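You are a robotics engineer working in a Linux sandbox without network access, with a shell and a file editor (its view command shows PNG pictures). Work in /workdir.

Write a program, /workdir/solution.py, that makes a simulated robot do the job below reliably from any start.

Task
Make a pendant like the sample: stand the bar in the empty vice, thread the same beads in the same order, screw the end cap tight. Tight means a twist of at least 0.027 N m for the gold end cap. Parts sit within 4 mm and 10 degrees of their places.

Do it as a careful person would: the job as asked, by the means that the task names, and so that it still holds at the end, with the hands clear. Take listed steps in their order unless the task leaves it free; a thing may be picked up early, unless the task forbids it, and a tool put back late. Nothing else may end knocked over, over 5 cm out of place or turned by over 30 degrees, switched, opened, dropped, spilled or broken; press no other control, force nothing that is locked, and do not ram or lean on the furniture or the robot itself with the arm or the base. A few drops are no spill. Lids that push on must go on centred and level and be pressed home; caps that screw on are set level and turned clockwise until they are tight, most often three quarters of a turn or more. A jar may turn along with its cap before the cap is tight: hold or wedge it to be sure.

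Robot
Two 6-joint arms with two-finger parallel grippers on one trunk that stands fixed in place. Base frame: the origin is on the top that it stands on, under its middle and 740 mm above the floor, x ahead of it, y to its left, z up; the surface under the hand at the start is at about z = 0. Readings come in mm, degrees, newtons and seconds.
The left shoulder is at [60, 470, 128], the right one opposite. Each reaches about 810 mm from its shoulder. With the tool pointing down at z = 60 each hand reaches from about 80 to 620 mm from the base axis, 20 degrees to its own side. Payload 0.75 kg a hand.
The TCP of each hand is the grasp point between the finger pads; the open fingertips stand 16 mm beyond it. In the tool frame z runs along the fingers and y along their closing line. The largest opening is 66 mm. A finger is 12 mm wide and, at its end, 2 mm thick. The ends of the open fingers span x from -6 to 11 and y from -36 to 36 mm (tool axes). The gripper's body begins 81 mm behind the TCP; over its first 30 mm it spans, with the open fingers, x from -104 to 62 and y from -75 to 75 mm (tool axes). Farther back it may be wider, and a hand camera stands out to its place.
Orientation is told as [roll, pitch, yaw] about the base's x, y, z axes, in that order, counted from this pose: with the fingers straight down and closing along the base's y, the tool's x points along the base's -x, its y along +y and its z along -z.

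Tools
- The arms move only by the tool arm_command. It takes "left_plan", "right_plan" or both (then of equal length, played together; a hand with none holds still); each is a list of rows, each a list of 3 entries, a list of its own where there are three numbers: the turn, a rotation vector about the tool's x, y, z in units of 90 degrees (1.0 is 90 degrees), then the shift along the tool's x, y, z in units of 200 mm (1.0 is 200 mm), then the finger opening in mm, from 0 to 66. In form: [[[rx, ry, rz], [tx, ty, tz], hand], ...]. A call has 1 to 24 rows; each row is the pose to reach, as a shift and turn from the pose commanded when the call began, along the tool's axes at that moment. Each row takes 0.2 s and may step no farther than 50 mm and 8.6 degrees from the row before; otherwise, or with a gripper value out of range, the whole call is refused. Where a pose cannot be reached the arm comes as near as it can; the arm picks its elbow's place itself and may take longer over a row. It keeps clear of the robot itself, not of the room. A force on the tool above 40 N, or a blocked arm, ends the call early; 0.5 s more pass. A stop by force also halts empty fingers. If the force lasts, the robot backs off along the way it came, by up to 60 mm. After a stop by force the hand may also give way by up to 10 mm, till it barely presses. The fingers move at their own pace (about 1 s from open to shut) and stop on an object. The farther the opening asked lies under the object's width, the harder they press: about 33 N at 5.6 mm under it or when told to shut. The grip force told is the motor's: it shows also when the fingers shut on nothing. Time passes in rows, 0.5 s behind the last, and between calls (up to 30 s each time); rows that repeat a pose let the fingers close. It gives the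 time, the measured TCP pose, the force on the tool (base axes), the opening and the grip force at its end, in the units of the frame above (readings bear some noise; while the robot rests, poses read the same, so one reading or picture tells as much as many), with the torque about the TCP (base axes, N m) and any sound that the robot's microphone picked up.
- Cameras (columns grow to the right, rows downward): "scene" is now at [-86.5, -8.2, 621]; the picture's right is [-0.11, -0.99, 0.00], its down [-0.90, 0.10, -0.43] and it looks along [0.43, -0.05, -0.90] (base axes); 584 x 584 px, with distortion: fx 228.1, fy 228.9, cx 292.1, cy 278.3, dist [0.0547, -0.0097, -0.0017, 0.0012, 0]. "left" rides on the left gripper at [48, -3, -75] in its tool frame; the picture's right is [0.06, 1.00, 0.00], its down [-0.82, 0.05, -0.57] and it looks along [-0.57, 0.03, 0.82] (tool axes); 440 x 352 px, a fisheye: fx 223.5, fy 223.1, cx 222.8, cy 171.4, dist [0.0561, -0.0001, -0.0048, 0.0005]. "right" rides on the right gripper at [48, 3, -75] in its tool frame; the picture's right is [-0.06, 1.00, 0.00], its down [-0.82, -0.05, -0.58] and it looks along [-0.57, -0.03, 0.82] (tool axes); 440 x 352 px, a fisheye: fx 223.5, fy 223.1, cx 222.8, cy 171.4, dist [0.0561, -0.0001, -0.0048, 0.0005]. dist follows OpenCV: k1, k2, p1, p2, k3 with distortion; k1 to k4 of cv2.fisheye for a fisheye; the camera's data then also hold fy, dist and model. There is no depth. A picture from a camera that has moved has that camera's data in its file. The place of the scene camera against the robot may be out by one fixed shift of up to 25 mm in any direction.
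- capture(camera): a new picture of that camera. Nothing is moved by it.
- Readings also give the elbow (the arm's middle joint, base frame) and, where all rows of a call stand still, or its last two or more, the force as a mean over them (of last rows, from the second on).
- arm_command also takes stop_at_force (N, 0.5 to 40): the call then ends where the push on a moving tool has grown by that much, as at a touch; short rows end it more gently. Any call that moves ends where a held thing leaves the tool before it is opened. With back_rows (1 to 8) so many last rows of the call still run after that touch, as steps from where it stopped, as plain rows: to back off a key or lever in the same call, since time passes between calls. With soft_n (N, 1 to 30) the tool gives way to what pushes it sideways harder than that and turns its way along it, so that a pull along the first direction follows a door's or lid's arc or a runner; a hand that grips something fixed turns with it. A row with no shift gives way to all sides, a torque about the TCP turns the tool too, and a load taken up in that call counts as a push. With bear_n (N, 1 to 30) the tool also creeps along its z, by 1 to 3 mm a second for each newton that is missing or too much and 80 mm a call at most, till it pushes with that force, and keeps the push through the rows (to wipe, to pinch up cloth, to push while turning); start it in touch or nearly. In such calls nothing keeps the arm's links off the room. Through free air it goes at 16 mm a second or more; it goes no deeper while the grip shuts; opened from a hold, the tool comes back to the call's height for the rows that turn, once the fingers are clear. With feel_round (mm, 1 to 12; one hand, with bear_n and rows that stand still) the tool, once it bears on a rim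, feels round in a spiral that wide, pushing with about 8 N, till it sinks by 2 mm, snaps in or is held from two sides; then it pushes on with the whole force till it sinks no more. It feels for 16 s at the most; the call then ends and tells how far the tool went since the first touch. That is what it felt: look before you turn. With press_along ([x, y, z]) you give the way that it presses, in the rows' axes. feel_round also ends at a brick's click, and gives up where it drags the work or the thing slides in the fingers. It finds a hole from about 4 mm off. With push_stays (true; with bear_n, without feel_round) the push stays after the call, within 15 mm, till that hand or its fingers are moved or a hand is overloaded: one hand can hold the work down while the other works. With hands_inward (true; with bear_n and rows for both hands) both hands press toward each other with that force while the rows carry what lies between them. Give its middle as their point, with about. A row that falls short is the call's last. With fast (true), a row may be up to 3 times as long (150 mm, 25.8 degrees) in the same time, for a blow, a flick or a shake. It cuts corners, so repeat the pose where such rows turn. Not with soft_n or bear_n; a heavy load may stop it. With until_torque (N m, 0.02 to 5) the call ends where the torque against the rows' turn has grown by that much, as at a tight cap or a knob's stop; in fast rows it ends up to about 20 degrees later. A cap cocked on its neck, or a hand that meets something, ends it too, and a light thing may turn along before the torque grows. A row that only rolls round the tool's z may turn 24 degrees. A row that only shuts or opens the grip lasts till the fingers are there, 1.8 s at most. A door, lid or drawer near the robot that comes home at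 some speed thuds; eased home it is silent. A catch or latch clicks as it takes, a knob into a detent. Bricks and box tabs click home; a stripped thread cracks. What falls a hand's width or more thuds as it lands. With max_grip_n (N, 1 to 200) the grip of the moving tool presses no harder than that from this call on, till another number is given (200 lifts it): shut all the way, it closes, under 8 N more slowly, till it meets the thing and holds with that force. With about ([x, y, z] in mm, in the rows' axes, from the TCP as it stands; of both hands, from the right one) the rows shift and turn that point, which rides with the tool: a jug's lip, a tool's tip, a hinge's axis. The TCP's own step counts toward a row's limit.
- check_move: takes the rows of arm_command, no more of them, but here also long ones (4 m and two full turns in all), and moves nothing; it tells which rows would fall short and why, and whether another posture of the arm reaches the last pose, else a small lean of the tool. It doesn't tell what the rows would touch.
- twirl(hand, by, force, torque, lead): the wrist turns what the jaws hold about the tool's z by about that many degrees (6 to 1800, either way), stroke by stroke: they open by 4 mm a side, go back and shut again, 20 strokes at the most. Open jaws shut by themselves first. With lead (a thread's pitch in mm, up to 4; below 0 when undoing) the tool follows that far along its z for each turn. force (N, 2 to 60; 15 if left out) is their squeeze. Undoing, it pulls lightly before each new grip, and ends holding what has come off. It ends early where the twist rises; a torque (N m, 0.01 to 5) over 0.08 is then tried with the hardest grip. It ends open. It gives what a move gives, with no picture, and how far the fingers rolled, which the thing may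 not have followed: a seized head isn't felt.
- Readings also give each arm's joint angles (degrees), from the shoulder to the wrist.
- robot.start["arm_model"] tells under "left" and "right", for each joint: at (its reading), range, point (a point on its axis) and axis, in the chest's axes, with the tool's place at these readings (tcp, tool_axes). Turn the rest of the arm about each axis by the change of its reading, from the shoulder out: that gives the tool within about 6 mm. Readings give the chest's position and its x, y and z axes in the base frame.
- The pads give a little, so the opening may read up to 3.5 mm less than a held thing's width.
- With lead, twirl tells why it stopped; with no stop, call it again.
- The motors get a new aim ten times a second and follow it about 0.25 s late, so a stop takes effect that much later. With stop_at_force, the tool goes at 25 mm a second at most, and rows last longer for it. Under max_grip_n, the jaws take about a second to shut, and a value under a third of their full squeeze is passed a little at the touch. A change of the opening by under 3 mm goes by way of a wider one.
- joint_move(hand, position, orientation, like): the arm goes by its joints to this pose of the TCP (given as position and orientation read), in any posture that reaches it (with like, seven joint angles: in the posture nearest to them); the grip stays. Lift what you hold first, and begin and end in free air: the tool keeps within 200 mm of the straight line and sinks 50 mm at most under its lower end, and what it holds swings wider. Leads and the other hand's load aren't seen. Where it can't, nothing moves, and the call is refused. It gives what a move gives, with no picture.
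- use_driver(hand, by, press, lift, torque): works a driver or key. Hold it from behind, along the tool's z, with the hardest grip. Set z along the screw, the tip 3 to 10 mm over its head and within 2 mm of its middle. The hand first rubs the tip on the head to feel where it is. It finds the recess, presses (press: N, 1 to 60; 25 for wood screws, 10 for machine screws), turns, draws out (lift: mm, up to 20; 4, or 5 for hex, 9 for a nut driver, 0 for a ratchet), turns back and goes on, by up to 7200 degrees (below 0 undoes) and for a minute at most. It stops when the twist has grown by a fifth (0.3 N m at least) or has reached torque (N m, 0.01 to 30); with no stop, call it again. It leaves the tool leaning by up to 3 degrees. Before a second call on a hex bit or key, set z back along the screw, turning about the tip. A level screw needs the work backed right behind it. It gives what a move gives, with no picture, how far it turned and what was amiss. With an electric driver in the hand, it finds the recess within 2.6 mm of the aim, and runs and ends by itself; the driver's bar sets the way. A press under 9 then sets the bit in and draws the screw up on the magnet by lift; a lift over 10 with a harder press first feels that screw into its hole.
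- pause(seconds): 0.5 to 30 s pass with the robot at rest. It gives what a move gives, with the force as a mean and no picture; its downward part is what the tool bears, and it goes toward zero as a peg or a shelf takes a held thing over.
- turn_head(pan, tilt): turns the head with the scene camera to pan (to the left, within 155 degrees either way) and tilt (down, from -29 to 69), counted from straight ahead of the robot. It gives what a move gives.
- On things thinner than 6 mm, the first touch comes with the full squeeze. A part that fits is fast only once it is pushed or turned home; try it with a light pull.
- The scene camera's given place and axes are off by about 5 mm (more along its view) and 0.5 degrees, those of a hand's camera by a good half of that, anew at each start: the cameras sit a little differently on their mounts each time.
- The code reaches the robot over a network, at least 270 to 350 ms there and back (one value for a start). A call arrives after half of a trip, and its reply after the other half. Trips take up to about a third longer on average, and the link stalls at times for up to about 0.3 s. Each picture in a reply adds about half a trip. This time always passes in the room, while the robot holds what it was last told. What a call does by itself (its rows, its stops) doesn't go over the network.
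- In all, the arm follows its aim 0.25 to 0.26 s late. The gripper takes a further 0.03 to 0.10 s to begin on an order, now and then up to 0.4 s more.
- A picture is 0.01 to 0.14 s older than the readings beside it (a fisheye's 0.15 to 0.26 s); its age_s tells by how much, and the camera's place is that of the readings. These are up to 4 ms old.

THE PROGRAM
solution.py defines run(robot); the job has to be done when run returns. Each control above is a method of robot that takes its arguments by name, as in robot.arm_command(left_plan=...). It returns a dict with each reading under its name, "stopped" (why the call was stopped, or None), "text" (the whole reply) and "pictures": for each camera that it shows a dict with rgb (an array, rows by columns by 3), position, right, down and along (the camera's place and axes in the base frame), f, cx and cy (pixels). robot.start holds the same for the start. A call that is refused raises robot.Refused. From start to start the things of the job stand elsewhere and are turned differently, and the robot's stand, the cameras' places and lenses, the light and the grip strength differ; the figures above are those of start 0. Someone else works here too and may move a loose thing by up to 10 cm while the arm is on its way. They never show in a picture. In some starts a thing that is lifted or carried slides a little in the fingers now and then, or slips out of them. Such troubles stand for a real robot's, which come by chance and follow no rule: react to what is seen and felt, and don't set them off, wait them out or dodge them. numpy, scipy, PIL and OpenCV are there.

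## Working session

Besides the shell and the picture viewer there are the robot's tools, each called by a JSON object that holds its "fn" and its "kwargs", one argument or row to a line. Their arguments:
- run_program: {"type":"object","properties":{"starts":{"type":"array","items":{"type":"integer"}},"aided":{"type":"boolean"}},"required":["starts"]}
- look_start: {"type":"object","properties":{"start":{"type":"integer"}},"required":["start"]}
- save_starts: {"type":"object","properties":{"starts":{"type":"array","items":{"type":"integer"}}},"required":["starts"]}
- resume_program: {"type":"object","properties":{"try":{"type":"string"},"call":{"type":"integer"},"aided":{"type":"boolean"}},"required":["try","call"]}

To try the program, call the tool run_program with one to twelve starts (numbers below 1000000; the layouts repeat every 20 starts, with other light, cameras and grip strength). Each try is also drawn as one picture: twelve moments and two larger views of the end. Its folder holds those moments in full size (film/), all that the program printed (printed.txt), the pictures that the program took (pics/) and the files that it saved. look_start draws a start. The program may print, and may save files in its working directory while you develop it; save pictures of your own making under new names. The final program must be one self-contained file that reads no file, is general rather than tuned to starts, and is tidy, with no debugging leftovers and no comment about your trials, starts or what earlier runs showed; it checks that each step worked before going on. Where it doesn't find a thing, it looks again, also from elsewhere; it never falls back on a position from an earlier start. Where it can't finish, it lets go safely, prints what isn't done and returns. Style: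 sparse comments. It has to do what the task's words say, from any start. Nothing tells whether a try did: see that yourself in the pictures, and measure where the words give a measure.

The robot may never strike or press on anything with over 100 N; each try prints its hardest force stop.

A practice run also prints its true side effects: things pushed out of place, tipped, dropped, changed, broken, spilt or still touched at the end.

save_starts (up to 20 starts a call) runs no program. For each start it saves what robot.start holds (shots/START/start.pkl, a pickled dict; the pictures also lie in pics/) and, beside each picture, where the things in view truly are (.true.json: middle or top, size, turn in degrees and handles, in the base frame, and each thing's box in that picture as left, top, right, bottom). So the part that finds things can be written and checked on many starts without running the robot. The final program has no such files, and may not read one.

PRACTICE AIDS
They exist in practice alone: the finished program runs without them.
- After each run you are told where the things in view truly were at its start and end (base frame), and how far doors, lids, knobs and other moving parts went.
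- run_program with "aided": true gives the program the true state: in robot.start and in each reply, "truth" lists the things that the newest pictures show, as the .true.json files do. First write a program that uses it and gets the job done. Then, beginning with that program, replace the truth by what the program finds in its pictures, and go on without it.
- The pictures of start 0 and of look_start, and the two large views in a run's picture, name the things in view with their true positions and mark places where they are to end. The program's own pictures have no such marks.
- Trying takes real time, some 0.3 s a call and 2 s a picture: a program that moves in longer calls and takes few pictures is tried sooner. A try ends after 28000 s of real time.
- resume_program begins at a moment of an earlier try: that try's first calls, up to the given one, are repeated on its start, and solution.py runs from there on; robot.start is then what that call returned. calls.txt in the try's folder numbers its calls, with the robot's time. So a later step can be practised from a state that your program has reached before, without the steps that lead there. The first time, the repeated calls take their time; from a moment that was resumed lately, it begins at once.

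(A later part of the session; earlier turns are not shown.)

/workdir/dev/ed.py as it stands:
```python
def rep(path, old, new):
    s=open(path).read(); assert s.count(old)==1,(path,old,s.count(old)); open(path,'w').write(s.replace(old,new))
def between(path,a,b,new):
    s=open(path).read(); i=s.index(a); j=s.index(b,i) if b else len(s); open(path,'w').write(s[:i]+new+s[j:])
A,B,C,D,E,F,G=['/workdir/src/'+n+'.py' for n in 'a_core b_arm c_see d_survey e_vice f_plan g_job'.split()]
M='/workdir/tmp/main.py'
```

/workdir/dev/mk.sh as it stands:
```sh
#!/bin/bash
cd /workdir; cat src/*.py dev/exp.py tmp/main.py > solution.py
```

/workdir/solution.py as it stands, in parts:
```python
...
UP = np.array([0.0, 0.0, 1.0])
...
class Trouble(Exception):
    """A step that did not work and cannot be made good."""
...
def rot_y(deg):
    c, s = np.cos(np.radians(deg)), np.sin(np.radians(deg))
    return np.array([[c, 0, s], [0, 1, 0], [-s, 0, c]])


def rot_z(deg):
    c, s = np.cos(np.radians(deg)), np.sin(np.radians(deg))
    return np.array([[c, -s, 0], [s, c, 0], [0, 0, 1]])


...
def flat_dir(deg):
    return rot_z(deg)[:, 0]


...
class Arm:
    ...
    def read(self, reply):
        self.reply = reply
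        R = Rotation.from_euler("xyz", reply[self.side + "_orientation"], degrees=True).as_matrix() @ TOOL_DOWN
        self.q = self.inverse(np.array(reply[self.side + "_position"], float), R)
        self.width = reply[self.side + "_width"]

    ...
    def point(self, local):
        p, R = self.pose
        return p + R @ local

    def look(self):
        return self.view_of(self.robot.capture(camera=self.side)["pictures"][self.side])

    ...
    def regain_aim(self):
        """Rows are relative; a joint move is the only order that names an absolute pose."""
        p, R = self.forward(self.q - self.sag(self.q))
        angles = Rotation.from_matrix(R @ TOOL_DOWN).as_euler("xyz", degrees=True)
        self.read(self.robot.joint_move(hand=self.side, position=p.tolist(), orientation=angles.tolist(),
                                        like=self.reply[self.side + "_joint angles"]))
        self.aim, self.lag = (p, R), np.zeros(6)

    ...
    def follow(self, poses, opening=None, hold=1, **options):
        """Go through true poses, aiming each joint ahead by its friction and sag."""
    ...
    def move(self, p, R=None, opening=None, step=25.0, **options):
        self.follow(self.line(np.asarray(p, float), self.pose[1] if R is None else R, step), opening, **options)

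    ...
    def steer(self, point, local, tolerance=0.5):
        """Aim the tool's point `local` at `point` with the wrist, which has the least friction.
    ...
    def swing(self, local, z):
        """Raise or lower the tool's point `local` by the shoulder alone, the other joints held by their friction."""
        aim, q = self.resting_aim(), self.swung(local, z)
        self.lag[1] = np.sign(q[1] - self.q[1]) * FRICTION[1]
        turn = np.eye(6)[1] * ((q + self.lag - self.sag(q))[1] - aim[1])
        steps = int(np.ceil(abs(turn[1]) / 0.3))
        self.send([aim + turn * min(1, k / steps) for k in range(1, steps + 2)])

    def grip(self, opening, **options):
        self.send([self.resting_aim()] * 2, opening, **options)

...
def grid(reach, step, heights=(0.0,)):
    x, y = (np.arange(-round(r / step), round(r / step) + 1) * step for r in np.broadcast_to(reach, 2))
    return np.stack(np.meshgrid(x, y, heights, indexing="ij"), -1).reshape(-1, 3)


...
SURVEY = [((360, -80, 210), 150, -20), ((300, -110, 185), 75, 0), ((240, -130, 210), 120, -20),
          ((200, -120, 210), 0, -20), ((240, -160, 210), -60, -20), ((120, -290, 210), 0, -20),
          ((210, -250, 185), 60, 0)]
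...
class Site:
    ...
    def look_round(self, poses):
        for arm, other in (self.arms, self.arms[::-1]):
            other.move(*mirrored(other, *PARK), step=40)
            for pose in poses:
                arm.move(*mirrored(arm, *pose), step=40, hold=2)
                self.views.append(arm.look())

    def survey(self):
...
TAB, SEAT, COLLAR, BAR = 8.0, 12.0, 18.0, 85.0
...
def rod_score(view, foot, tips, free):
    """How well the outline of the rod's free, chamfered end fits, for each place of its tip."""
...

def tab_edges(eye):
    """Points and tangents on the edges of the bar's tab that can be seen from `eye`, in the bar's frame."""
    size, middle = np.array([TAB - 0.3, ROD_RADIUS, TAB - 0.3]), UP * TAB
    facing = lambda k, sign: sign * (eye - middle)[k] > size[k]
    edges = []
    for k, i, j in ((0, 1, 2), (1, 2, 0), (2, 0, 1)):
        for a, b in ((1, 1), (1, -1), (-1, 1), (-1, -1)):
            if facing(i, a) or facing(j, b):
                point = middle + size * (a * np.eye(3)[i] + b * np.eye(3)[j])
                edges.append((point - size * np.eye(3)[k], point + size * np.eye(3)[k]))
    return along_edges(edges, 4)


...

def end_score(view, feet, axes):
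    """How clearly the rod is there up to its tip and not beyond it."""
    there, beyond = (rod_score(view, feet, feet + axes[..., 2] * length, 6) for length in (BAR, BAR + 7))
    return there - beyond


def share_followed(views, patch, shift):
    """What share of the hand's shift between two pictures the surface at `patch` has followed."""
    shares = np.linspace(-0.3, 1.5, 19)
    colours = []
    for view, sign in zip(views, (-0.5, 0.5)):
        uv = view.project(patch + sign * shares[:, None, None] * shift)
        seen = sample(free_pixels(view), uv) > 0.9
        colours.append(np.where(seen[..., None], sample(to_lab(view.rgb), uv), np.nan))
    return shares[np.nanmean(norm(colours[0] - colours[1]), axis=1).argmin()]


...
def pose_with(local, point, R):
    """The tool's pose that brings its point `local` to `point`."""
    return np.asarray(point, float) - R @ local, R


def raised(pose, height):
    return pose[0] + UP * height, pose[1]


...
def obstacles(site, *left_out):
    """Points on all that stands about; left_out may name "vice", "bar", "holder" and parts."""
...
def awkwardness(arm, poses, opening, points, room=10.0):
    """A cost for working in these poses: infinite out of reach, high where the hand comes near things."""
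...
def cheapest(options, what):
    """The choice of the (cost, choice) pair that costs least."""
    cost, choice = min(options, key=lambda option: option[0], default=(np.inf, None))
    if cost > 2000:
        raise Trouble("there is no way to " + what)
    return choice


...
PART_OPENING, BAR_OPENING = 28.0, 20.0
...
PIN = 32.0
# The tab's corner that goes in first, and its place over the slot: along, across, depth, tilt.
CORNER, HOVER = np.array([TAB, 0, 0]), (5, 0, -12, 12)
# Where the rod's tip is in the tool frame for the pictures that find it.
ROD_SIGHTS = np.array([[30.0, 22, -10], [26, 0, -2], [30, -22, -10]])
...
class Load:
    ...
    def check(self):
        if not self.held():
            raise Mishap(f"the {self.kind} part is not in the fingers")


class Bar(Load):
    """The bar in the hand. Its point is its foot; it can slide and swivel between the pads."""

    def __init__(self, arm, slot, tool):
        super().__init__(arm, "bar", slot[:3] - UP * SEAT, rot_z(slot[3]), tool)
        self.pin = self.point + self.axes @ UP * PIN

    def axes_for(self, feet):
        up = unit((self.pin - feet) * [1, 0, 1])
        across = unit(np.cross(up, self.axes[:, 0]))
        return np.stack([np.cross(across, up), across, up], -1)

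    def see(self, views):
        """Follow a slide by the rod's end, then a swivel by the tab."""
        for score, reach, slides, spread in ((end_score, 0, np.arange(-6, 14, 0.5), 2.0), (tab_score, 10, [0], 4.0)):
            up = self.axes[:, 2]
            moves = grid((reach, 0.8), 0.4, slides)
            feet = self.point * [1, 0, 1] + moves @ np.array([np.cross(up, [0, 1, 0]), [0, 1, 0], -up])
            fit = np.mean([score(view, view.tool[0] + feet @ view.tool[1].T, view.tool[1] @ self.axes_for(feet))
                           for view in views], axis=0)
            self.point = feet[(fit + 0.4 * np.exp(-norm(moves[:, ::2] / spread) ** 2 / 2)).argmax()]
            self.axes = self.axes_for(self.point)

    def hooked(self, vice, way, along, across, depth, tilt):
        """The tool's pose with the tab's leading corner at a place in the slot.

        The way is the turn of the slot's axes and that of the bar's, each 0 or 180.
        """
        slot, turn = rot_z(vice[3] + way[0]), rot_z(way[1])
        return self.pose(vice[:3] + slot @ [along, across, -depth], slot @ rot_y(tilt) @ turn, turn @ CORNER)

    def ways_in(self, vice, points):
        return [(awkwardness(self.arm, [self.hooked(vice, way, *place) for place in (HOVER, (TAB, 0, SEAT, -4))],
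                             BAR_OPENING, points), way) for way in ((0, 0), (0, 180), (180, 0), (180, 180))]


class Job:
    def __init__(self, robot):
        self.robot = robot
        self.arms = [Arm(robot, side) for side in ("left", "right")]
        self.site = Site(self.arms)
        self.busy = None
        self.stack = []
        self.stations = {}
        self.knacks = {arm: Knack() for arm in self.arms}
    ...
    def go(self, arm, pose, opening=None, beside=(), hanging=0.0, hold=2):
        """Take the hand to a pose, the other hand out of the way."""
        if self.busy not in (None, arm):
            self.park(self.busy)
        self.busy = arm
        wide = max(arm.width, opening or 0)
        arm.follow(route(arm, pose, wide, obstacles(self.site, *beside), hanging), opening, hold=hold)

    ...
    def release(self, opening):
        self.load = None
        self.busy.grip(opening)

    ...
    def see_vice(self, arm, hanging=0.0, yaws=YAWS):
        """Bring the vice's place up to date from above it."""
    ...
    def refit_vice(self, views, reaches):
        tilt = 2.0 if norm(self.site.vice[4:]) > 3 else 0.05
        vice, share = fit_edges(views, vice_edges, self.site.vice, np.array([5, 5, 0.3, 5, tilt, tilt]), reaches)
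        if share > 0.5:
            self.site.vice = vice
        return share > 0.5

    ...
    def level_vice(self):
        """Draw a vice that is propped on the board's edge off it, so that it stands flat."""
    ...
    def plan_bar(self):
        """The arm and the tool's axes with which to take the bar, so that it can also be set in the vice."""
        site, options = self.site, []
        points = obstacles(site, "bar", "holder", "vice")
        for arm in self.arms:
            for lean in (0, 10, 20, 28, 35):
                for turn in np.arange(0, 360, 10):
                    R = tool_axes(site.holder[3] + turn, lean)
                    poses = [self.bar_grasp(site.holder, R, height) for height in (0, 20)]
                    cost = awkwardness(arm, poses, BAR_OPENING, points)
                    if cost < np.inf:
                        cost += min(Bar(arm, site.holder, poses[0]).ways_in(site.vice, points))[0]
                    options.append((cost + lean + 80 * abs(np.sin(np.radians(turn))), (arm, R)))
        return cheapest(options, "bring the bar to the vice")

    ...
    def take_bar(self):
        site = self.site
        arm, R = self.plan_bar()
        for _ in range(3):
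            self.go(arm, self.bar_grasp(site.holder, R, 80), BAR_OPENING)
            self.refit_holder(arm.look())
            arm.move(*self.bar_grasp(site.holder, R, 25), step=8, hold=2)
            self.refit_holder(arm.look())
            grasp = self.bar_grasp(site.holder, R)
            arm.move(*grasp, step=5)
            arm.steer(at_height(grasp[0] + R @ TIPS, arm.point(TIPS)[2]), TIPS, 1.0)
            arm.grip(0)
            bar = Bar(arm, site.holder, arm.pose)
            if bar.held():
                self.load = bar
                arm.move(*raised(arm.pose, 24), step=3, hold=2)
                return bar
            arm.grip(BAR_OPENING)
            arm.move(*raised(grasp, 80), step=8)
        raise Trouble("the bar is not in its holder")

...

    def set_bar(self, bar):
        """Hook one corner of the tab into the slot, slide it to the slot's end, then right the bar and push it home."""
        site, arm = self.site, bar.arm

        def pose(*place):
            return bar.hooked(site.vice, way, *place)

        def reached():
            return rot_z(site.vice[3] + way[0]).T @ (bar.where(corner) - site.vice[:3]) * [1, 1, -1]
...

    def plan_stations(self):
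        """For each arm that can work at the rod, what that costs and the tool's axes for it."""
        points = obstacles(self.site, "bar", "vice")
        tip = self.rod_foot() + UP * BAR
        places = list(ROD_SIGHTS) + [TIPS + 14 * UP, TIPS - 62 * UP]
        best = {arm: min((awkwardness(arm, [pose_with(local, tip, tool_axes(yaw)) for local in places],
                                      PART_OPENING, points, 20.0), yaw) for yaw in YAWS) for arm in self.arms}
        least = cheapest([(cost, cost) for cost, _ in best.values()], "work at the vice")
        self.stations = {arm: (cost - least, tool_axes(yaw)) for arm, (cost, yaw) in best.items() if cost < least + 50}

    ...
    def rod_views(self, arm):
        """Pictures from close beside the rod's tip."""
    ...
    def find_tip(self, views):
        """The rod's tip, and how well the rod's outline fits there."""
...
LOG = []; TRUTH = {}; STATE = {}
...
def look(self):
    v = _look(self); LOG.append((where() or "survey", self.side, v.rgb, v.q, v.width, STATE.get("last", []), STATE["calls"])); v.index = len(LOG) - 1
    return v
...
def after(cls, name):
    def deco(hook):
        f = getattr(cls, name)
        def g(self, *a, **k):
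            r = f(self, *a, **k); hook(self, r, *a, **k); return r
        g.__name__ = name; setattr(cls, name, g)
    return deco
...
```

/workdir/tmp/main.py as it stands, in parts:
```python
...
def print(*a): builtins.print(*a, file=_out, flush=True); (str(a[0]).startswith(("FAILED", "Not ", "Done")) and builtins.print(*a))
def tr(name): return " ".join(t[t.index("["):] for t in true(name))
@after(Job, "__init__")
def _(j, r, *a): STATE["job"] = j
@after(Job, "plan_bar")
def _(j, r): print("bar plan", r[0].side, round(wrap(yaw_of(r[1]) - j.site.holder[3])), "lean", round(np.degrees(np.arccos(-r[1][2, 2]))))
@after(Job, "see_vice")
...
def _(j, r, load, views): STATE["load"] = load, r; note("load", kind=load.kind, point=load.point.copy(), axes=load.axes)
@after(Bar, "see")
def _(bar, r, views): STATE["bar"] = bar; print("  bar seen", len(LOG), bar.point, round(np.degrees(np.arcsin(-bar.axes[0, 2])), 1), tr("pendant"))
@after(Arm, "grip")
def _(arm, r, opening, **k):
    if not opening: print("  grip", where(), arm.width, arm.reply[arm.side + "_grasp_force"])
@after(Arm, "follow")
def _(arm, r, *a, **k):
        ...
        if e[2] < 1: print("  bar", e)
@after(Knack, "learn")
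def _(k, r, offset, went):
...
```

View /workdir/tmp/m.png

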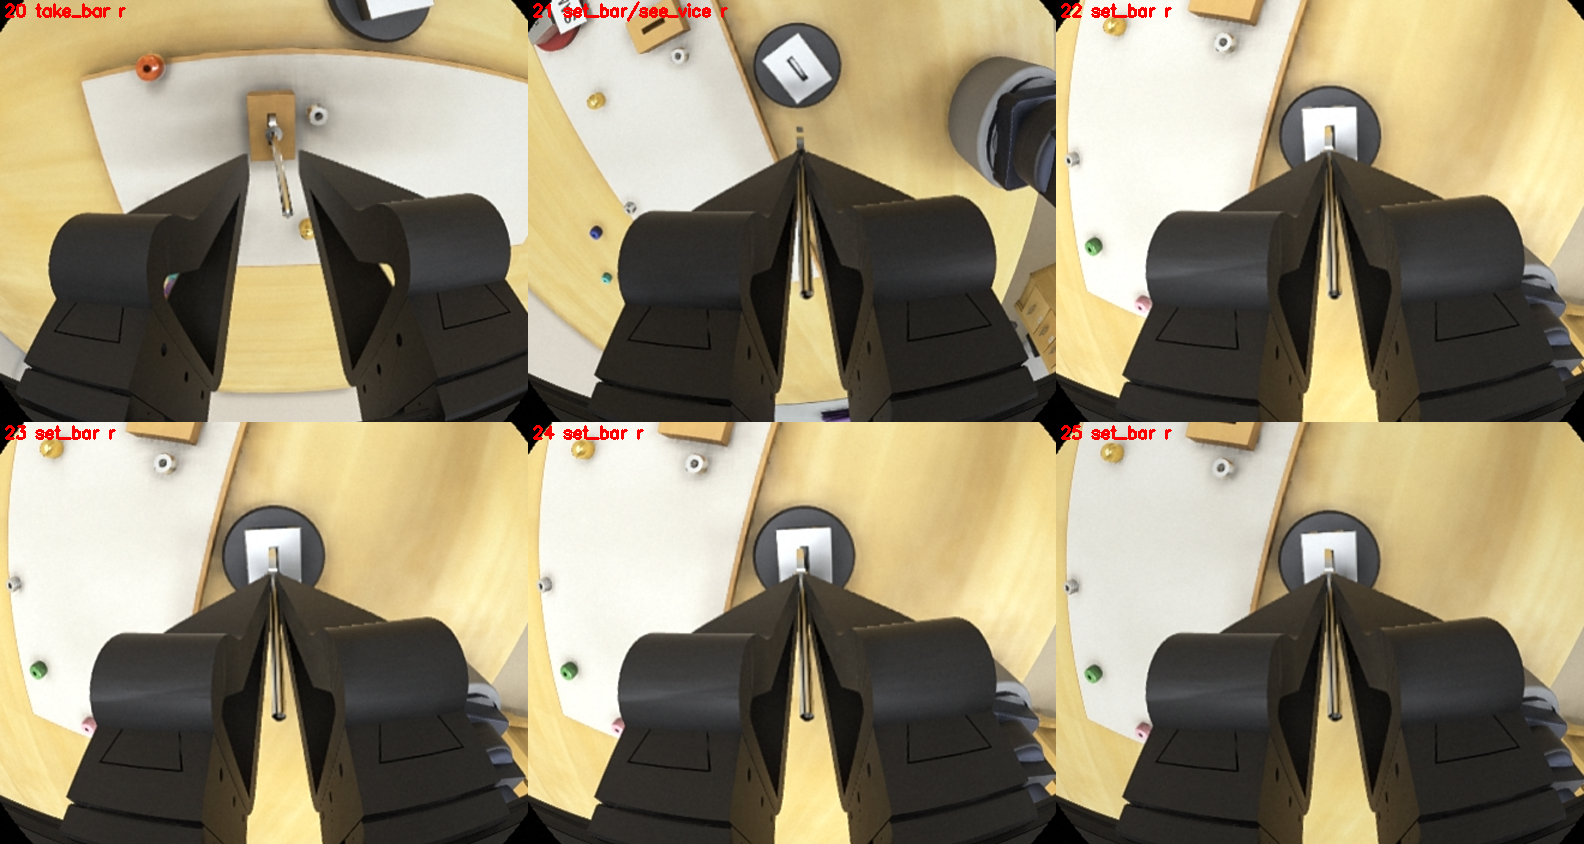

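```bash
cd /workdir && cp -r src tmp/src_bak2 && cat > tmp/e1.py <<'EOF'
exec(open('dev/ed.py').read())
rep(B,'''    def grip(self, opening''','''    def touch(self, local, lowest):
        """Lower the tool's point `local` till it trails its aim, as it does on meeting something."""
        z = self.point(local)[2]
        while z > lowest and self.point(local)[2] - z < 3.2:
            z -= 1.3
            self.swing(local, z)

    def grip(self, opening''')
between(E,'def tab_edges','def end_score','')
between(E,'def end_score','def share_followed','''def end_score(view, feet, axis):
    """How clearly the rod is there up to its tip and not beyond it."""
    there, beyond = (rod_score(view, feet, feet + axis * length, 6) for length in (BAR, BAR + 7))
    return there - beyond


''')
between(G,"# The tab's corner that goes in first","# Where the rod's tip is",'''# The tab goes in by one corner first: how far along the slot, at what tilt, and the places tried across it.
HOOK, HOOK_TILT = 4.5, 16.0
ACROSS = (0, 0.6, -0.6, 0, 1.2, -1.2, 0.3, -0.3, 1.8, -1.8, 0.9, -0.9, 2.4, -2.4, 0, 1.5, -1.5, 3, -3, 0.6, -0.6)
''')
between(G,'class Bar(Load):','class Job:','''class Bar(Load):
    """The bar in the hand, on its way into a vice. Its point is its foot.

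    Places are those of the tab's leading corner: along the slot, across it, and the depth.
    """

    def __init__(self, arm, site, tool):
        super().__init__(arm, "bar", site.holder[:3] - UP * SEAT, rot_z(site.holder[3]), tool)
        self.site, self.end, self.side = site, 0, 0

    @property
    def slot(self):
        return rot_z(self.site.vice[3] + self.end)

    @property
    def corner(self):
        return self.point + self.axes @ flat_dir(self.side) * TAB

    def target(self, along, across, depth):
        return self.site.vice[:3] + self.slot @ [along, across, -depth]

    def reached(self):
        return (self.arm.point(self.corner) - self.site.vice[:3]) @ self.slot * [1, 1, -1]

    def hooked(self, along, across, depth, tilt=HOOK_TILT):
        return pose_with(self.corner, self.target(along, across, depth), self.slot @ rot_y(tilt) @ rot_z(self.side) @ self.axes.T)

    def choose_way(self, points):
        """Choose the leading corner and the end of the slot that it goes to. Returns the cost."""
        options = []
        for self.end in (0, 180):
            for self.side in (0, 180):
                poses = self.hooked(HOOK, 0, -12), self.hooked(TAB, 0, SEAT, -4)
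                options.append((awkwardness(self.arm, poses, BAR_OPENING, points), self.end, self.side))
        cost, self.end, self.side = min(options)
        return cost

    def slide(self, views):
        """How far the rod's end shows the bar to have slid up between the pads."""
        up = self.axes[:, 2]
        moves = grid((0, 0.8), 0.4, np.arange(-14, 14, 0.5))
        feet = self.point + moves[:, 1:] @ [[0, 1, 0], up]
        fit = np.mean([end_score(view, view.tool[0] + feet @ view.tool[1].T, view.tool[1] @ up) for view in views], 0)
        return moves[(fit + 0.4 * np.exp(-moves[:, 2] ** 2 / 8)).argmax(), 2]

    def peck(self, across):
        """Set the corner down lightly. Returns its depth."""
        arm, target = self.arm, self.target(HOOK, across, 0)
        arm.move(*self.hooked(HOOK, across, -8), step=3)
        arm.steer(target, self.corner, 0.3)
        arm.swing(self.corner, target[2] + 3.5)
        arm.steer(target, self.corner, 0.3)
        arm.touch(self.corner, target[2] - 10)
        return self.reached()[2]

    def lift(self):
        depth = self.reached()[2]
        if depth > 6:
            self.arm.move(*raised(self.arm.pose, depth - 3), step=2)
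        self.arm.swing(self.corner, self.site.vice[2] + 8)

    def push_home(self, top):
        """Slide the hooked corner to the slot's end, right the bar and push it down; `top` is the rim's depth."""
        def glide(start, end, steps):
            self.arm.follow([self.hooked(*place) for place in np.linspace(start, end, steps + 1)[1:]])

        along, across, depth = self.reached()
        depth = top + 4.5
        glide((along, across, depth, HOOK_TILT), (TAB + 1, across, depth, HOOK_TILT), 5)
        over = max(self.reached()[0] - TAB, 0.5) + 1
        place = np.array([TAB + over, across, depth, -np.degrees(over / PIN)])
        glide((TAB + over - 0.5, across, depth, HOOK_TILT), place, 10)
        while place[2] < top + SEAT and place[2] - self.reached()[2] < 5.5:
            glide(place, place + [0, 0, 2.8, 0], 2)
            place[2] += 2.8


''')
rep(G,"cost += min(Bar(arm, site.holder, poses[0]).ways_in(site.vice, points))[0]","cost += Bar(arm, site, poses[0]).choose_way(points)")
rep(G,"bar = Bar(arm, site.holder, arm.pose)","bar = Bar(arm, site, arm.pose)")
between(G,'    def set_bar(self, bar):','    def plan_stations','''    def slot_views(self, bar):
        """Pictures of the slot from either side of the held bar; first from higher up if the vice is not there."""
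        views = []
        for across in (-9, 9):
            self.go(bar.arm, bar.hooked(HOOK, across, -14), beside=["vice"], hanging=0)
            views.append(bar.arm.look())
        bar.check()
        return views

    def set_bar(self, bar):
        """Feel for the slot with a corner of the tab, and let go once the bar is down in it."""
        site, arm, top = self.site, bar.arm, None
        for across in ACROSS:
            if top is None:
                self.see_vice(arm, hanging=25)
                bar.check()
                cheapest([(bar.choose_way(obstacles(site, "bar", "vice")), None)], "set the bar in the vice")
                self.go(arm, bar.hooked(HOOK, -9, -20), hanging=25, hold=0)
            views = self.slot_views(bar)
            if not self.refit_vice(views, (4, 2, 1.2)):
                top = None
                continue
            slide = bar.slide(views)
            if top is None or abs(slide) > 2.5:
                bar.point = bar.point + bar.axes[:, 2] * slide
                top = bar.peck(7)
                bar.lift()
            if bar.peck(across) > top + 1.7:
                bar.push_home(top)
                if bar.reached()[2] - max(0, bar.slide([arm.look()]) - 1) > top + SEAT - 4.5:
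                    self.release(BAR_OPENING)
                    site.bar_in_vice = True
                    arm.move(*raised(arm.pose, 80), step=8)
                    return
            bar.lift()
        raise Trouble("the bar does not go into the vice")

''')
EOF
python3 tmp/e1.py
cat > tmp/bar_hooks.py <<'EOF'
@after(Bar, "slide")
def _(bar, r, views): print("  slide", len(LOG), r, tr("pendant"), STATE["job"].site.vice[:4])
@after(Bar, "peck")
def _(bar, r, across): print("  peck", STATE["calls"], across, bar.reached(), "way", bar.end, bar.side, np.array(bar.arm.reply[bar.arm.side + "_wrist_force"]))
@after(Arm, "follow")
def _(arm, r, *a, **k):
    if any(f.name == "push_home" for f in traceback.extract_stack()): print("    push", STATE["job"].load.reached())
EOF
python3 - <<'EOF'
s=open('/workdir/tmp/main_hooks.py').read()
a=s.index('@after(Bar, "see")'); b=s.index('@after(Arm, "grip")'); s=s[:a]+s[b:]
a=s.index('@after(Arm, "follow")'); b=s.index('@after(Knack'); s=s[:a]+s[b:]
s+=open('/workdir/tmp/bar_hooks.py').read()
open('/workdir/tmp/main_hooks.py','w').write(s)
open('/workdir/tmp/main.py','w').write(s+'''
def bar_only(self):
    site = self.site
    for arm in self.arms: arm.regain_aim()
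    site.look_round(SURVEY); self.busy = self.arms[1]; site.survey()
    self.level_vice()
    self.set_bar(self.take_bar())
    self.plan_stations()
    tip, fit = self.find_tip(self.rod_views(self.busy if self.busy in self.stations else next(iter(self.stations))))
    print("Done", tip - site.vice[:3], fit, tr("pendant"))
Job.run = bar_only
''')
EOF
sh dev/mk.sh && python3 -c "import ast;ast.parse(open('solution.py').read())"
```

```text
(no output)
```

{"fn": "run_program", "kwargs": {
  "starts": [21,26,33,29,22,23,25,27,28,31,32,34],
  "aided": true
}}

```text
start 21: the program ran to its end; ended at 241 s after 112 calls; force stops 0; side effects: none; picture: runs/028_start21/film.png
truly, at the start (base frame, mm): bead vice middle [183.0, -182.0, 12.0], turned -89.0 degrees; pendant bar middle [269.0, 133.0, 57.0], turned -180.0 degrees; silver spacer bead middle [159.0, 44.0, 16.0], turned 0.0 degrees; teal drum bead middle [350.0, 42.0, 6.0], turned -32.0 degrees; purple drum bead middle [154.0, 1.0, 18.0], turned 143.0 degrees; orange drum bead middle [324.0, -22.0, 6.0], turned -175.0 degrees; blue drum bead middle [440.0, -97.0, 6.0], turned -151.0 degrees; silver spacer bead middle [89.0, -53.0, 4.0], turned 83.0 degrees; gold end cap middle [302.0, -98.0, 18.0], turned 74.0 degrees; beading board middle [229.0, 60.0, 13.0], turned 90.0 degrees; pink drum bead middle [229.0, -100.0, 18.0], turned 90.0 degrees; green drum bead middle [181.0, -56.0, 18.0], turned 90.0 degrees; sample pendant middle [190.0, 195.0, 64.0], turned 90.0 degrees
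truly, at the end (base frame, mm): bead vice middle [183.0, -182.0, 12.0], turned -89.0 degrees; pendant bar middle [183.0, -181.0, 54.0], turned -88.0 degrees; teal drum bead middle [350.0, 42.0, 6.0], turned -32.0 degrees; purple drum bead middle [154.0, 1.0, 18.0], turned 143.0 degrees; orange drum bead middle [324.0, -22.0, 6.0], turned -175.0 degrees; silver spacer bead middle [89.0, -53.0, 4.0], turned 83.0 degrees; gold end cap middle [302.0, -98.0, 18.0], turned 74.0 degrees; pink drum bead middle [229.0, -100.0, 18.0], turned 90.0 degrees; green drum bead middle [181.0, -56.0, 18.0], turned 90.0 degrees; beading board middle [229.0, 60.0, 13.0], turned 90.0 degrees; sample pendant middle [190.0, 195.0, 64.0], turned 90.0 degrees
Done [-0.9  4.  72. ] 0.5188019908205095 [ 178 -181   54] y-88 t0

start 26: the program ran to its end; ended at 332 s after 176 calls; force stops 0; side effects: none; picture: runs/028_start26/film.png
truly, at the start (base frame, mm): bead vice middle [102.0, -219.0, 12.0], turned 165.0 degrees; pendant bar middle [269.0, 33.0, 57.0], turned 180.0 degrees; silver spacer bead middle [274.0, -150.0, 16.0], turned 77.0 degrees; teal drum bead middle [426.0, -69.0, 6.0], turned -13.0 degrees; purple drum bead middle [291.0, -45.0, 18.0], turned 88.0 degrees; orange drum bead middle [107.0, -157.0, 6.0], turned 147.0 degrees; blue drum bead middle [221.0, 187.0, 6.0], turned 18.0 degrees; silver spacer bead middle [85.0, -108.0, 4.0], turned -85.0 degrees; gold end cap middle [307.0, -97.0, 18.0], turned 73.0 degrees; sample pendant middle [190.0, 95.0, 64.0], turned 90.0 degrees; beading board middle [229.0, -40.0, 13.0], turned 90.0 degrees; green drum bead middle [181.0, -156.0, 18.0], turned 90.0 degrees; pink drum bead middle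 [229.0, -200.0, 18.0], turned 90.0 degrees
truly, at the end (base frame, mm): bead vice middle [102.0, -219.0, 12.0], turned 166.0 degrees; pendant bar middle [102.0, -219.0, 54.0], turned -13.0 degrees; silver spacer bead middle [274.0, -150.0, 16.0], turned 77.0 degrees; teal drum bead middle [426.0, -69.0, 6.0], turned -13.0 degrees; purple drum bead middle [291.0, -45.0, 18.0], turned 88.0 degrees; orange drum bead middle [107.0, -157.0, 6.0], turned 147.0 degrees; blue drum bead middle [221.0, 187.0, 6.0], turned 18.0 degrees; silver spacer bead middle [85.0, -108.0, 4.0], turned -85.0 degrees; green drum bead middle [181.0, -156.0, 18.0], turned 90.0 degrees; pink drum bead middle [229.0, -200.0, 18.0], turned 90.0 degrees; beading board middle [229.0, -40.0, 13.0], turned 90.0 degrees; sample pendant middle [190.0, 95.0, 64.0], turned 90.0 degrees
Done [ 0.2  0.  72.5] 0.4406267128254222 [ 107 -220   54] y-13 t0

start 33: the program ran to its end; ended at 233 s after 118 calls; force stops 0; side effects: none; picture: runs/028_start33/film.png
truly, at the start (base frame, mm): bead vice middle [165.0, -72.0, 18.0], turned -71.0 degrees; pendant bar middle [231.0, -133.0, 57.0], turned 0.0 degrees; silver spacer bead middle [226.0, -110.0, 16.0], turned -97.0 degrees; teal drum bead middle [470.0, 72.0, 6.0], turned 161.0 degrees; purple drum bead middle [156.0, 97.0, 6.0], turned 100.0 degrees; orange drum bead middle [194.0, -197.0, 18.0], turned 96.0 degrees; blue drum bead middle [419.0, 3.0, 6.0], turned -48.0 degrees; silver spacer bead middle [338.0, -15.0, 16.0], turned -179.0 degrees; gold end cap middle [306.0, -112.0, 18.0], turned 155.0 degrees; green drum bead middle [319.0, 56.0, 18.0], turned -90.0 degrees; pink drum bead middle [271.0,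 100.0, 18.0], turned -90.0 degrees; sample pendant middle [310.0, -195.0, 64.0], turned -90.0 degrees; beading board middle [271.0, -60.0, 13.0], turned -90.0 degrees
truly, at the end (base frame, mm): bead vice middle [157.0, -72.0, 12.0], turned -70.0 degrees; pendant bar middle [156.0, -72.0, 54.0], turned 110.0 degrees; silver spacer bead middle [226.0, -110.0, 16.0], turned -97.0 degrees; teal drum bead middle [470.0, 72.0, 6.0], turned 161.0 degrees; purple drum bead middle [156.0, 97.0, 6.0], turned 100.0 degrees; orange drum bead middle [194.0, -197.0, 18.0], turned 96.0 degrees; blue drum bead middle [419.0, 3.0, 6.0], turned -48.0 degrees; silver spacer bead middle [338.0, -15.0, 16.0], turned -179.0 degrees; gold end cap middle [306.0, -112.0, 18.0], turned 155.0 degrees; beading board middle [271.0, -60.0, 13.0], turned -90.0 degrees; pink drum bead middle [271.0, 100.0, 18.0], turned -90.0 degrees; green drum bead middle [319.0, 56.0, 18.0], turned -90.0 degrees; sample pendant middle [310.0, -195.0, 64.0], turned -90.0 degrees
Done [-0.1 -1.1 73. ] 0.9815827738916418 [155 -72  54] y110 t0

start 29: the program ran to its end; ended at 224 s after 112 calls; force stops 0; side effects: none; picture: runs/028_start29/film.png
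truly, at the start (base frame, mm): bead vice middle [147.0, -136.0, 12.0], turned 137.0 degrees; pendant bar middle [219.0, 183.0, 57.0], turned 180.0 degrees; silver spacer bead middle [297.0, 31.0, 4.0], turned 20.0 degrees; teal drum bead middle [119.0, 146.0, 18.0], turned 158.0 degrees; purple drum bead middle [333.0, 120.0, 6.0], turned -136.0 degrees; orange drum bead middle [250.0, 175.0, 18.0], turned -63.0 degrees; blue drum bead middle [222.0, -30.0, 18.0], turned -85.0 degrees; silver spacer bead middle [290.0, 210.0, 4.0], turned -142.0 degrees; gold end cap middle [187.0, 70.0, 18.0], turned -139.0 degrees; beading board middle [179.0, 110.0, 13.0], turned 90.0 degrees; pink drum bead middle [179.0, -50.0, 18.0], turned 90.0 degrees; green drum bead middle [131.0, -6.0, 18.0], turned 90.0 degrees; sample pendant middle [140.0, 245.0, 64.0], turned 90.0 degrees
truly, at the end (base frame, mm): bead vice middle [147.0, -136.0, 12.0], turned 137.0 degrees; pendant bar middle [144.0, -127.0, 60.0], turned 138.0 degrees; silver spacer bead middle [297.0, 31.0, 4.0], turned 20.0 degrees; teal drum bead middle [119.0, 146.0, 18.0], turned 158.0 degrees; purple drum bead middle [333.0, 120.0, 6.0], turned -136.0 degrees; orange drum bead middle [250.0, 175.0, 18.0], turned -63.0 degrees; blue drum bead middle [222.0, -30.0, 18.0], turned -85.0 degrees; gold end cap middle [187.0, 70.0, 18.0], turned -139.0 degrees; pink drum bead middle [179.0, -50.0, 18.0], turned 90.0 degrees; green drum bead middle [131.0, -6.0, 18.0], turned 90.0 degrees; beading board middle [179.0, 110.0, 13.0], turned 90.0 degrees; sample pendant middle [140.0, 245.0, 64.0], turned 90.0 degrees
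Done [ 1.9 -1.3 73. ] 0.2072865932200413 [ 136 -127   60] y138 t13

start 22: the program ran to its end; ended at 341 s after 190 calls; force stops 0; side effects: none; picture: runs/028_start22/film.png
truly, at the start (base frame, mm): bead vice middle [293.0, 11.0, 24.0], turned 74.0 degrees; pendant bar middle [275.0, 86.0, 57.0], turned -179.0 degrees; silver spacer bead middle [159.0, 5.0, 16.0], turned 11.0 degrees; teal drum bead middle [188.0, -43.0, 18.0], turned -61.0 degrees; purple drum bead middle [206.0, -217.0, 6.0], turned 113.0 degrees; orange drum bead middle [367.0, 168.0, 6.0], turned -39.0 degrees; blue drum bead middle [323.0, -81.0, 7.0], turned -85.0 degrees; silver spacer bead middle [303.0, 103.0, 16.0], turned -148.0 degrees; gold end cap middle [111.0, 86.0, 6.0], turned 97.0 degrees; beading board middle [236.0, 12.0, 13.0], turned 91.0 degrees; sample pendant middle [196.0, 147.0, 64.0], turned 91.0 degrees; pink drum bead middle [238.0, -148.0, 18.0], turned 91.0 degrees; green drum bead middle [189.0, -105.0, 18.0], turned 91.0 degrees
truly, at the end (base frame, mm): bead vice middle [293.0, 11.0, 24.0], turned 73.0 degrees; pendant bar middle [293.0, 11.0, 66.0], turned 73.0 degrees; silver spacer bead middle [159.0, 5.0, 16.0], turned 11.0 degrees; teal drum bead middle [188.0, -43.0, 18.0], turned -61.0 degrees; purple drum bead middle [206.0, -217.0, 6.0], turned 113.0 degrees; orange drum bead middle [367.0, 168.0, 6.0], turned -39.0 degrees; silver spacer bead middle [303.0, 103.0, 16.0], turned -148.0 degrees; gold end cap middle [111.0, 86.0, 6.0], turned 97.0 degrees; beading board middle [236.0, 12.0, 13.0], turned 91.0 degrees; green drum bead middle [189.0, -105.0, 18.0], turned 91.0 degrees; pink drum bead middle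 [238.0, -148.0, 18.0], turned 91.0 degrees; sample pendant middle [196.0, 147.0, 64.0], turned 91.0 degrees
Done [ 0.   0.  72.5] 0.9434308121674251 [293  14  66] y73 t0

start 23: the program ran to its end; ended at 469 s after 277 calls; force stops 0; side effects: none; picture: runs/028_start23/film.png
truly, at the start (base frame, mm): bead vice middle [174.0, 138.0, 24.0], turned 159.0 degrees; pendant bar middle [269.0, 183.0, 57.0], turned 180.0 degrees; silver spacer bead middle [189.0, 34.0, 16.0], turned -152.0 degrees; teal drum bead middle [199.0, -79.0, 18.0], turned -141.0 degrees; purple drum bead middle [293.0, 110.0, 18.0], turned 83.0 degrees; orange drum bead middle [272.0, -125.0, 6.0], turned -6.0 degrees; blue drum bead middle [439.0, -38.0, 6.0], turned 114.0 degrees; silver spacer bead middle [404.0, -9.0, 4.0], turned -177.0 degrees; gold end cap middle [261.0, 124.0, 18.0], turned 104.0 degrees; pink drum bead middle [229.0, -50.0, 18.0], turned 90.0 degrees; green drum bead middle [181.0, -6.0, 18.0], turned 90.0 degrees; beading board middle [229.0, 110.0, 13.0], turned 90.0 degrees; sample pendant middle [190.0, 245.0, 64.0], turned 90.0 degrees
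truly, at the end (base frame, mm): bead vice middle [172.0, 138.0, 24.0], turned 159.0 degrees; pendant bar middle [194.0, 129.0, 37.0], turned -113.0 degrees; silver spacer bead middle [189.0, 34.0, 16.0], turned -152.0 degrees; teal drum bead middle [199.0, -79.0, 18.0], turned -141.0 degrees; purple drum bead middle [293.0, 110.0, 18.0], turned 83.0 degrees; orange drum bead middle [272.0, -125.0, 6.0], turned -6.0 degrees; gold end cap middle [261.0, 124.0, 18.0], turned 104.0 degrees; beading board middle [229.0, 110.0, 13.0], turned 90.0 degrees; green drum bead middle [181.0, -6.0, 18.0], turned 90.0 degrees; sample pendant middle [190.0, 245.0, 64.0], turned 90.0 degrees; pink drum bead middle [229.0, -50.0, 18.0], turned 90.0 degrees
Done [-1.4  0.9 73. ] -0.034903250058767904 [195 125  37] y-113 t98

start 25: the program ran to its end; ended at 235 s after 121 calls; force stops 0; side effects: none; picture: runs/028_start25/film.png
truly, at the start (base frame, mm): bead vice middle [170.0, -50.0, 24.0], turned 1.0 degrees; pendant bar middle [219.0, 83.0, 57.0], turned 180.0 degrees; silver spacer bead middle [15.0, -138.0, 4.0], turned -62.0 degrees; teal drum bead middle [139.0, 270.0, 6.0], turned -138.0 degrees; purple drum bead middle [363.0, -63.0, 6.0], turned 116.0 degrees; orange drum bead middle [344.0, 119.0, 6.0], turned 45.0 degrees; blue drum bead middle [244.0, 174.0, 18.0], turned 115.0 degrees; silver spacer bead middle [295.0, 17.0, 4.0], turned 38.0 degrees; gold end cap middle [169.0, -120.0, 18.0], turned 110.0 degrees; beading board middle [179.0, 10.0, 13.0], turned 90.0 degrees; pink drum bead middle [179.0, -150.0, 18.0], turned 90.0 degrees; sample pendant middle [140.0, 145.0, 64.0], turned 90.0 degrees; green drum bead middle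 [131.0, -106.0, 18.0], turned 90.0 degrees
truly, at the end (base frame, mm): bead vice middle [170.0, -50.0, 24.0], turned 1.0 degrees; pendant bar middle [79.0, -12.0, 3.0], turned 14.0 degrees; silver spacer bead middle [15.0, -138.0, 4.0], turned -62.0 degrees; teal drum bead middle [139.0, 270.0, 6.0], turned -138.0 degrees; orange drum bead middle [344.0, 119.0, 6.0], turned 45.0 degrees; blue drum bead middle [244.0, 174.0, 18.0], turned 115.0 degrees; silver spacer bead middle [295.0, 17.0, 4.0], turned 38.0 degrees; gold end cap middle [169.0, -120.0, 18.0], turned 110.0 degrees; beading board middle [179.0, 10.0, 13.0], turned 90.0 degrees; green drum bead middle [131.0, -106.0, 18.0], turned 90.0 degrees; pink drum bead middle [179.0, -150.0, 18.0], turned 90.0 degrees; sample pendant middle [140.0, 145.0, 64.0], turned 90.0 degrees
FAILED ['run', 'bar_only', 'set_bar', 'peck', 'touch', 'swing', 'send'] Mishap('stopped in row 4 (left hand): the held thing left the tool; the commanded pose is now the measured one')

start 27: the program ran to its end; ended at 428 s after 238 calls; force stops 0; side effects: none; picture: runs/028_start27/film.png
truly, at the start (base frame, mm): bead vice middle [279.0, 274.0, 18.0], turned 68.0 degrees; pendant bar middle [256.0, 131.0, 57.0], turned -180.0 degrees; silver spacer bead middle [282.0, -173.0, 4.0], turned 133.0 degrees; teal drum bead middle [359.0, 146.0, 6.0], turned -115.0 degrees; purple drum bead middle [235.0, 163.0, 18.0], turned 22.0 degrees; orange drum bead middle [439.0, -82.0, 6.0], turned 111.0 degrees; blue drum bead middle [65.0, -71.0, 6.0], turned 37.0 degrees; silver spacer bead middle [326.0, 8.0, 4.0], turned 140.0 degrees; gold end cap middle [285.0, -91.0, 18.0], turned -70.0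 degrees; pink drum bead middle [218.0, -102.0, 18.0], turned 90.0 degrees; green drum bead middle [169.0, -59.0, 18.0], turned 90.0 degrees; beading board middle [217.0, 58.0, 13.0], turned 90.0 degrees; sample pendant middle [177.0, 193.0, 64.0], turned 90.0 degrees
truly, at the end (base frame, mm): bead vice middle [288.0, 283.0, 12.0], turned 66.0 degrees; pendant bar middle [282.0, 270.0, 26.0], turned -25.0 degrees; silver spacer bead middle [282.0, -173.0, 4.0], turned 133.0 degrees; teal drum bead middle [359.0, 146.0, 6.0], turned -115.0 degrees; purple drum bead middle [235.0, 163.0, 18.0], turned 22.0 degrees; orange drum bead middle [439.0, -82.0, 6.0], turned 111.0 degrees; blue drum bead middle [65.0, -71.0, 6.0], turned 37.0 degrees; gold end cap middle [285.0, -91.0, 18.0], turned -70.0 degrees; sample pendant middle [177.0, 193.0, 64.0], turned 90.0 degrees; beading board middle [217.0, 58.0, 13.0], turned 90.0 degrees; green drum bead middle [170.0, -58.0, 18.0], turned 90.0 degrees; pink drum bead middle [218.0, -102.0, 18.0], turned 90.0 degrees
Done [-5.6  0.7 73. ] -0.005134310856917734 [285 267  26] y-25 t96

start 28: the program ran to its end; ended at 219 s after 103 calls; force stops 0; side effects: none; picture: runs/028_start28/film.png
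truly, at the start (base frame, mm): bead vice middle [215.0, -40.0, 24.0], turned 124.0 degrees; pendant bar middle [219.0, 33.0, 57.0], turned 180.0 degrees; silver spacer bead middle [297.0, -230.0, 4.0], turned 172.0 degrees; teal drum bead middle [207.0, 204.0, 6.0], turned 20.0 degrees; purple drum bead middle [301.0, -139.0, 6.0], turned 25.0 degrees; orange drum bead middle [294.0, -191.0, 6.0], turned -133.0 degrees; blue drum bead middle [46.0, -209.0, 6.0], turned 120.0 degrees; silver spacer bead middle [232.0, 81.0, 16.0], turned -39.0 degrees; gold end cap middle [367.0, 95.0, 6.0], turned 170.0 degrees; beading board middle [179.0, -40.0, 13.0], turned 90.0 degrees; sample pendant middle [140.0, 95.0, 64.0], turned 90.0 degrees; green drum bead middle [131.0, -156.0, 18.0], turned 90.0 degrees; pink drum bead middle [179.0, -200.0, 18.0], turned 90.0 degrees
truly, at the end (base frame, mm): bead vice middle [215.0, -40.0, 24.0], turned 124.0 degrees; pendant bar middle [215.0, -40.0, 66.0], turned 124.0 degrees; silver spacer bead middle [297.0, -230.0, 4.0], turned 172.0 degrees; teal drum bead middle [207.0, 204.0, 6.0], turned 20.0 degrees; purple drum bead middle [301.0, -139.0, 6.0], turned 25.0 degrees; orange drum bead middle [294.0, -191.0, 6.0], turned -133.0 degrees; blue drum bead middle [46.0, -209.0, 6.0], turned 120.0 degrees; silver spacer bead middle [232.0, 81.0, 16.0], turned -39.0 degrees; gold end cap middle [367.0, 95.0, 6.0], turned 170.0 degrees; beading board middle [179.0, -40.0, 13.0], turned 90.0 degrees; sample pendant middle [140.0, 95.0, 64.0], turned 90.0 degrees; green drum bead middle [131.0, -156.0, 18.0], turned 90.0 degrees; pink drum bead middle [179.0, -200.0, 18.0], turned 90.0 degrees
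Done [-0.3 -0.1 73. ] 0.5207474940480622 [222 -40  66] y124 t0

start 31: the program ran to its end; ended at 250 s after 120 calls; force stops 0; side effects: none; picture: runs/028_start31/film.png
truly, at the start (base frame, mm): bead vice middle [290.0, -22.0, 18.0], turned -77.0 degrees; pendant bar middle [220.0, -10.0, 57.0], turned 179.0 degrees; silver spacer bead middle [334.0, 96.0, 4.0], turned 37.0 degrees; teal drum bead middle [180.0, -13.0, 18.0], turned -130.0 degrees; purple drum bead middle [313.0, -84.0, 6.0], turned -62.0 degrees; orange drum bead middle [40.0, -296.0, 6.0], turned 61.0 degrees; blue drum bead middle [231.0, -102.0, 18.0], turned 8.0 degrees; silver spacer bead middle [302.0, -234.0, 4.0], turned 97.0 degrees; gold end cap middle [146.0, -86.0, 18.0], turned -80.0 degrees; sample pendant middle [142.0, 52.0, 64.0], turned 89.0 degrees; pink drum bead middle [178.0, -243.0, 18.0], turned 89.0 degrees; green drum bead middle [130.0, -199.0, 18.0], turned 89.0 degrees; beading board middle [180.0, -83.0, 13.0], turned 89.0 degrees
truly, at the end (base frame, mm): bead vice middle [294.0, -20.0, 12.0], turned -76.0 degrees; pendant bar middle [294.0, -20.0, 54.0], turned 103.0 degrees; silver spacer bead middle [334.0, 96.0, 4.0], turned 37.0 degrees; teal drum bead middle [180.0, -13.0, 18.0], turned -130.0 degrees; purple drum bead middle [313.0, -84.0, 6.0], turned -62.0 degrees; orange drum bead middle [40.0, -296.0, 6.0], turned 61.0 degrees; blue drum bead middle [231.0, -102.0, 18.0], turned 8.0 degrees; silver spacer bead middle [302.0, -234.0, 4.0], turned 97.0 degrees; gold end cap middle [146.0, -86.0, 18.0], turned -80.0 degrees; beading board middle [180.0, -83.0, 13.0], turned 89.0 degrees; sample pendant middle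 [142.0, 52.0, 64.0], turned 89.0 degrees; green drum bead middle [130.0, -199.0, 18.0], turned 89.0 degrees; pink drum bead middle [178.0, -243.0, 18.0], turned 89.0 degrees
Done [ 0.5  0.1 72.5] 0.6873629081785907 [293 -18  54] y103 t0

start 32: the program ran to its end; ended at 231 s after 114 calls; force stops 0; side effects: none; picture: runs/028_start32/film.png
truly, at the start (base frame, mm): bead vice middle [188.0, -17.0, 24.0], turned 137.0 degrees; pendant bar middle [269.0, 33.0, 57.0], turned 180.0 degrees; silver spacer bead middle [282.0, -305.0, 4.0], turned 19.0 degrees; teal drum bead middle [112.0, -241.0, 6.0], turned -76.0 degrees; purple drum bead middle [248.0, -105.0, 18.0], turned 10.0 degrees; orange drum bead middle [165.0, -125.0, 18.0], turned -170.0 degrees; blue drum bead middle [331.0, 19.0, 6.0], turned 54.0 degrees; silver spacer bead middle [166.0, -272.0, 4.0], turned -124.0 degrees; gold end cap middle [331.0, 217.0, 6.0], turned 95.0 degrees; sample pendant middle [190.0, 95.0, 64.0], turned 90.0 degrees; pink drum bead middle [229.0, -200.0, 18.0], turned 90.0 degrees; green drum bead middle [181.0, -156.0, 18.0], turned 90.0 degrees; beading board middle [229.0, -40.0, 13.0], turned 90.0 degrees
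truly, at the end (base frame, mm): bead vice middle [187.0, -15.0, 24.0], turned 137.0 degrees; pendant bar middle [187.0, -15.0, 66.0], turned 137.0 degrees; silver spacer bead middle [282.0, -305.0, 4.0], turned 19.0 degrees; teal drum bead middle [112.0, -241.0, 6.0], turned -76.0 degrees; purple drum bead middle [248.0, -105.0, 18.0], turned 10.0 degrees; orange drum bead middle [165.0, -125.0, 18.0], turned -170.0 degrees; blue drum bead middle [331.0, 19.0, 6.0], turned 54.0 degrees; silver spacer bead middle [166.0, -272.0, 4.0], turned -124.0 degrees; gold end cap middle [331.0, 217.0, 6.0], turned 95.0 degrees; beading board middle [229.0, -40.0, 13.0], turned 90.0 degrees; green drum bead middle [181.0, -156.0, 18.0], turned 90.0 degrees; sample pendant middle [190.0, 95.0, 64.0], turned 90.0 degrees; pink drum bead middle [229.0, -200.0, 18.0], turned 90.0 degrees
Done [-1.  -0.5 73.5] 0.8685384368114689 [189 -12  66] y137 t0

start 34: the program ran to its end; ended at 218 s after 113 calls; force stops 0; side effects: none; picture: runs/028_start34/film.png
truly, at the start (base frame, mm): bead vice middle [303.0, -177.0, 12.0], turned -61.0 degrees; pendant bar middle [219.0, -17.0, 57.0], turned 180.0 degrees; silver spacer bead middle [118.0, -27.0, 16.0], turned 136.0 degrees; teal drum bead middle [59.0, -123.0, 6.0], turned -80.0 degrees; purple drum bead middle [232.0, -208.0, 18.0], turned 101.0 degrees; orange drum bead middle [408.0, -145.0, 6.0], turned -172.0 degrees; blue drum bead middle [300.0, -98.0, 6.0], turned -97.0 degrees; silver spacer bead middle [278.0, -308.0, 4.0], turned -163.0 degrees; gold end cap middle [267.0, -235.0, 6.0], turned -115.0 degrees; pink drum bead middle [179.0, -250.0, 18.0], turned 90.0 degrees; green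 drum bead middle [131.0, -206.0, 18.0], turned 90.0 degrees
truly, at the end (base frame, mm): bead vice middle [303.0, -176.0, 12.0], turned -61.0 degrees; pendant bar middle [303.0, -176.0, 54.0], turned -61.0 degrees; silver spacer bead middle [118.0, -27.0, 16.0], turned 136.0 degrees; teal drum bead middle [59.0, -123.0, 6.0], turned -80.0 degrees; purple drum bead middle [232.0, -208.0, 18.0], turned 101.0 degrees; orange drum bead middle [408.0, -145.0, 6.0], turned -172.0 degrees; blue drum bead middle [300.0, -98.0, 6.0], turned -97.0 degrees; silver spacer bead middle [278.0, -308.0, 4.0], turned -163.0 degrees; gold end cap middle [267.0, -235.0, 6.0], turned -115.0 degrees; beading board middle [179.0, -90.0, 13.0], turned 90.0 degrees; pink drum bead middle [179.0, -250.0, 18.0], turned 90.0 degrees; green drum bead middle [131.0, -206.0, 18.0], turned 90.0 degrees; sample pendant middle [140.0, 45.0, 64.0], turned 90.0 degrees
Done [ 0.1  0.1 73. ] 0.7366318242750725 [ 302 -175   54] y-61 t0
```

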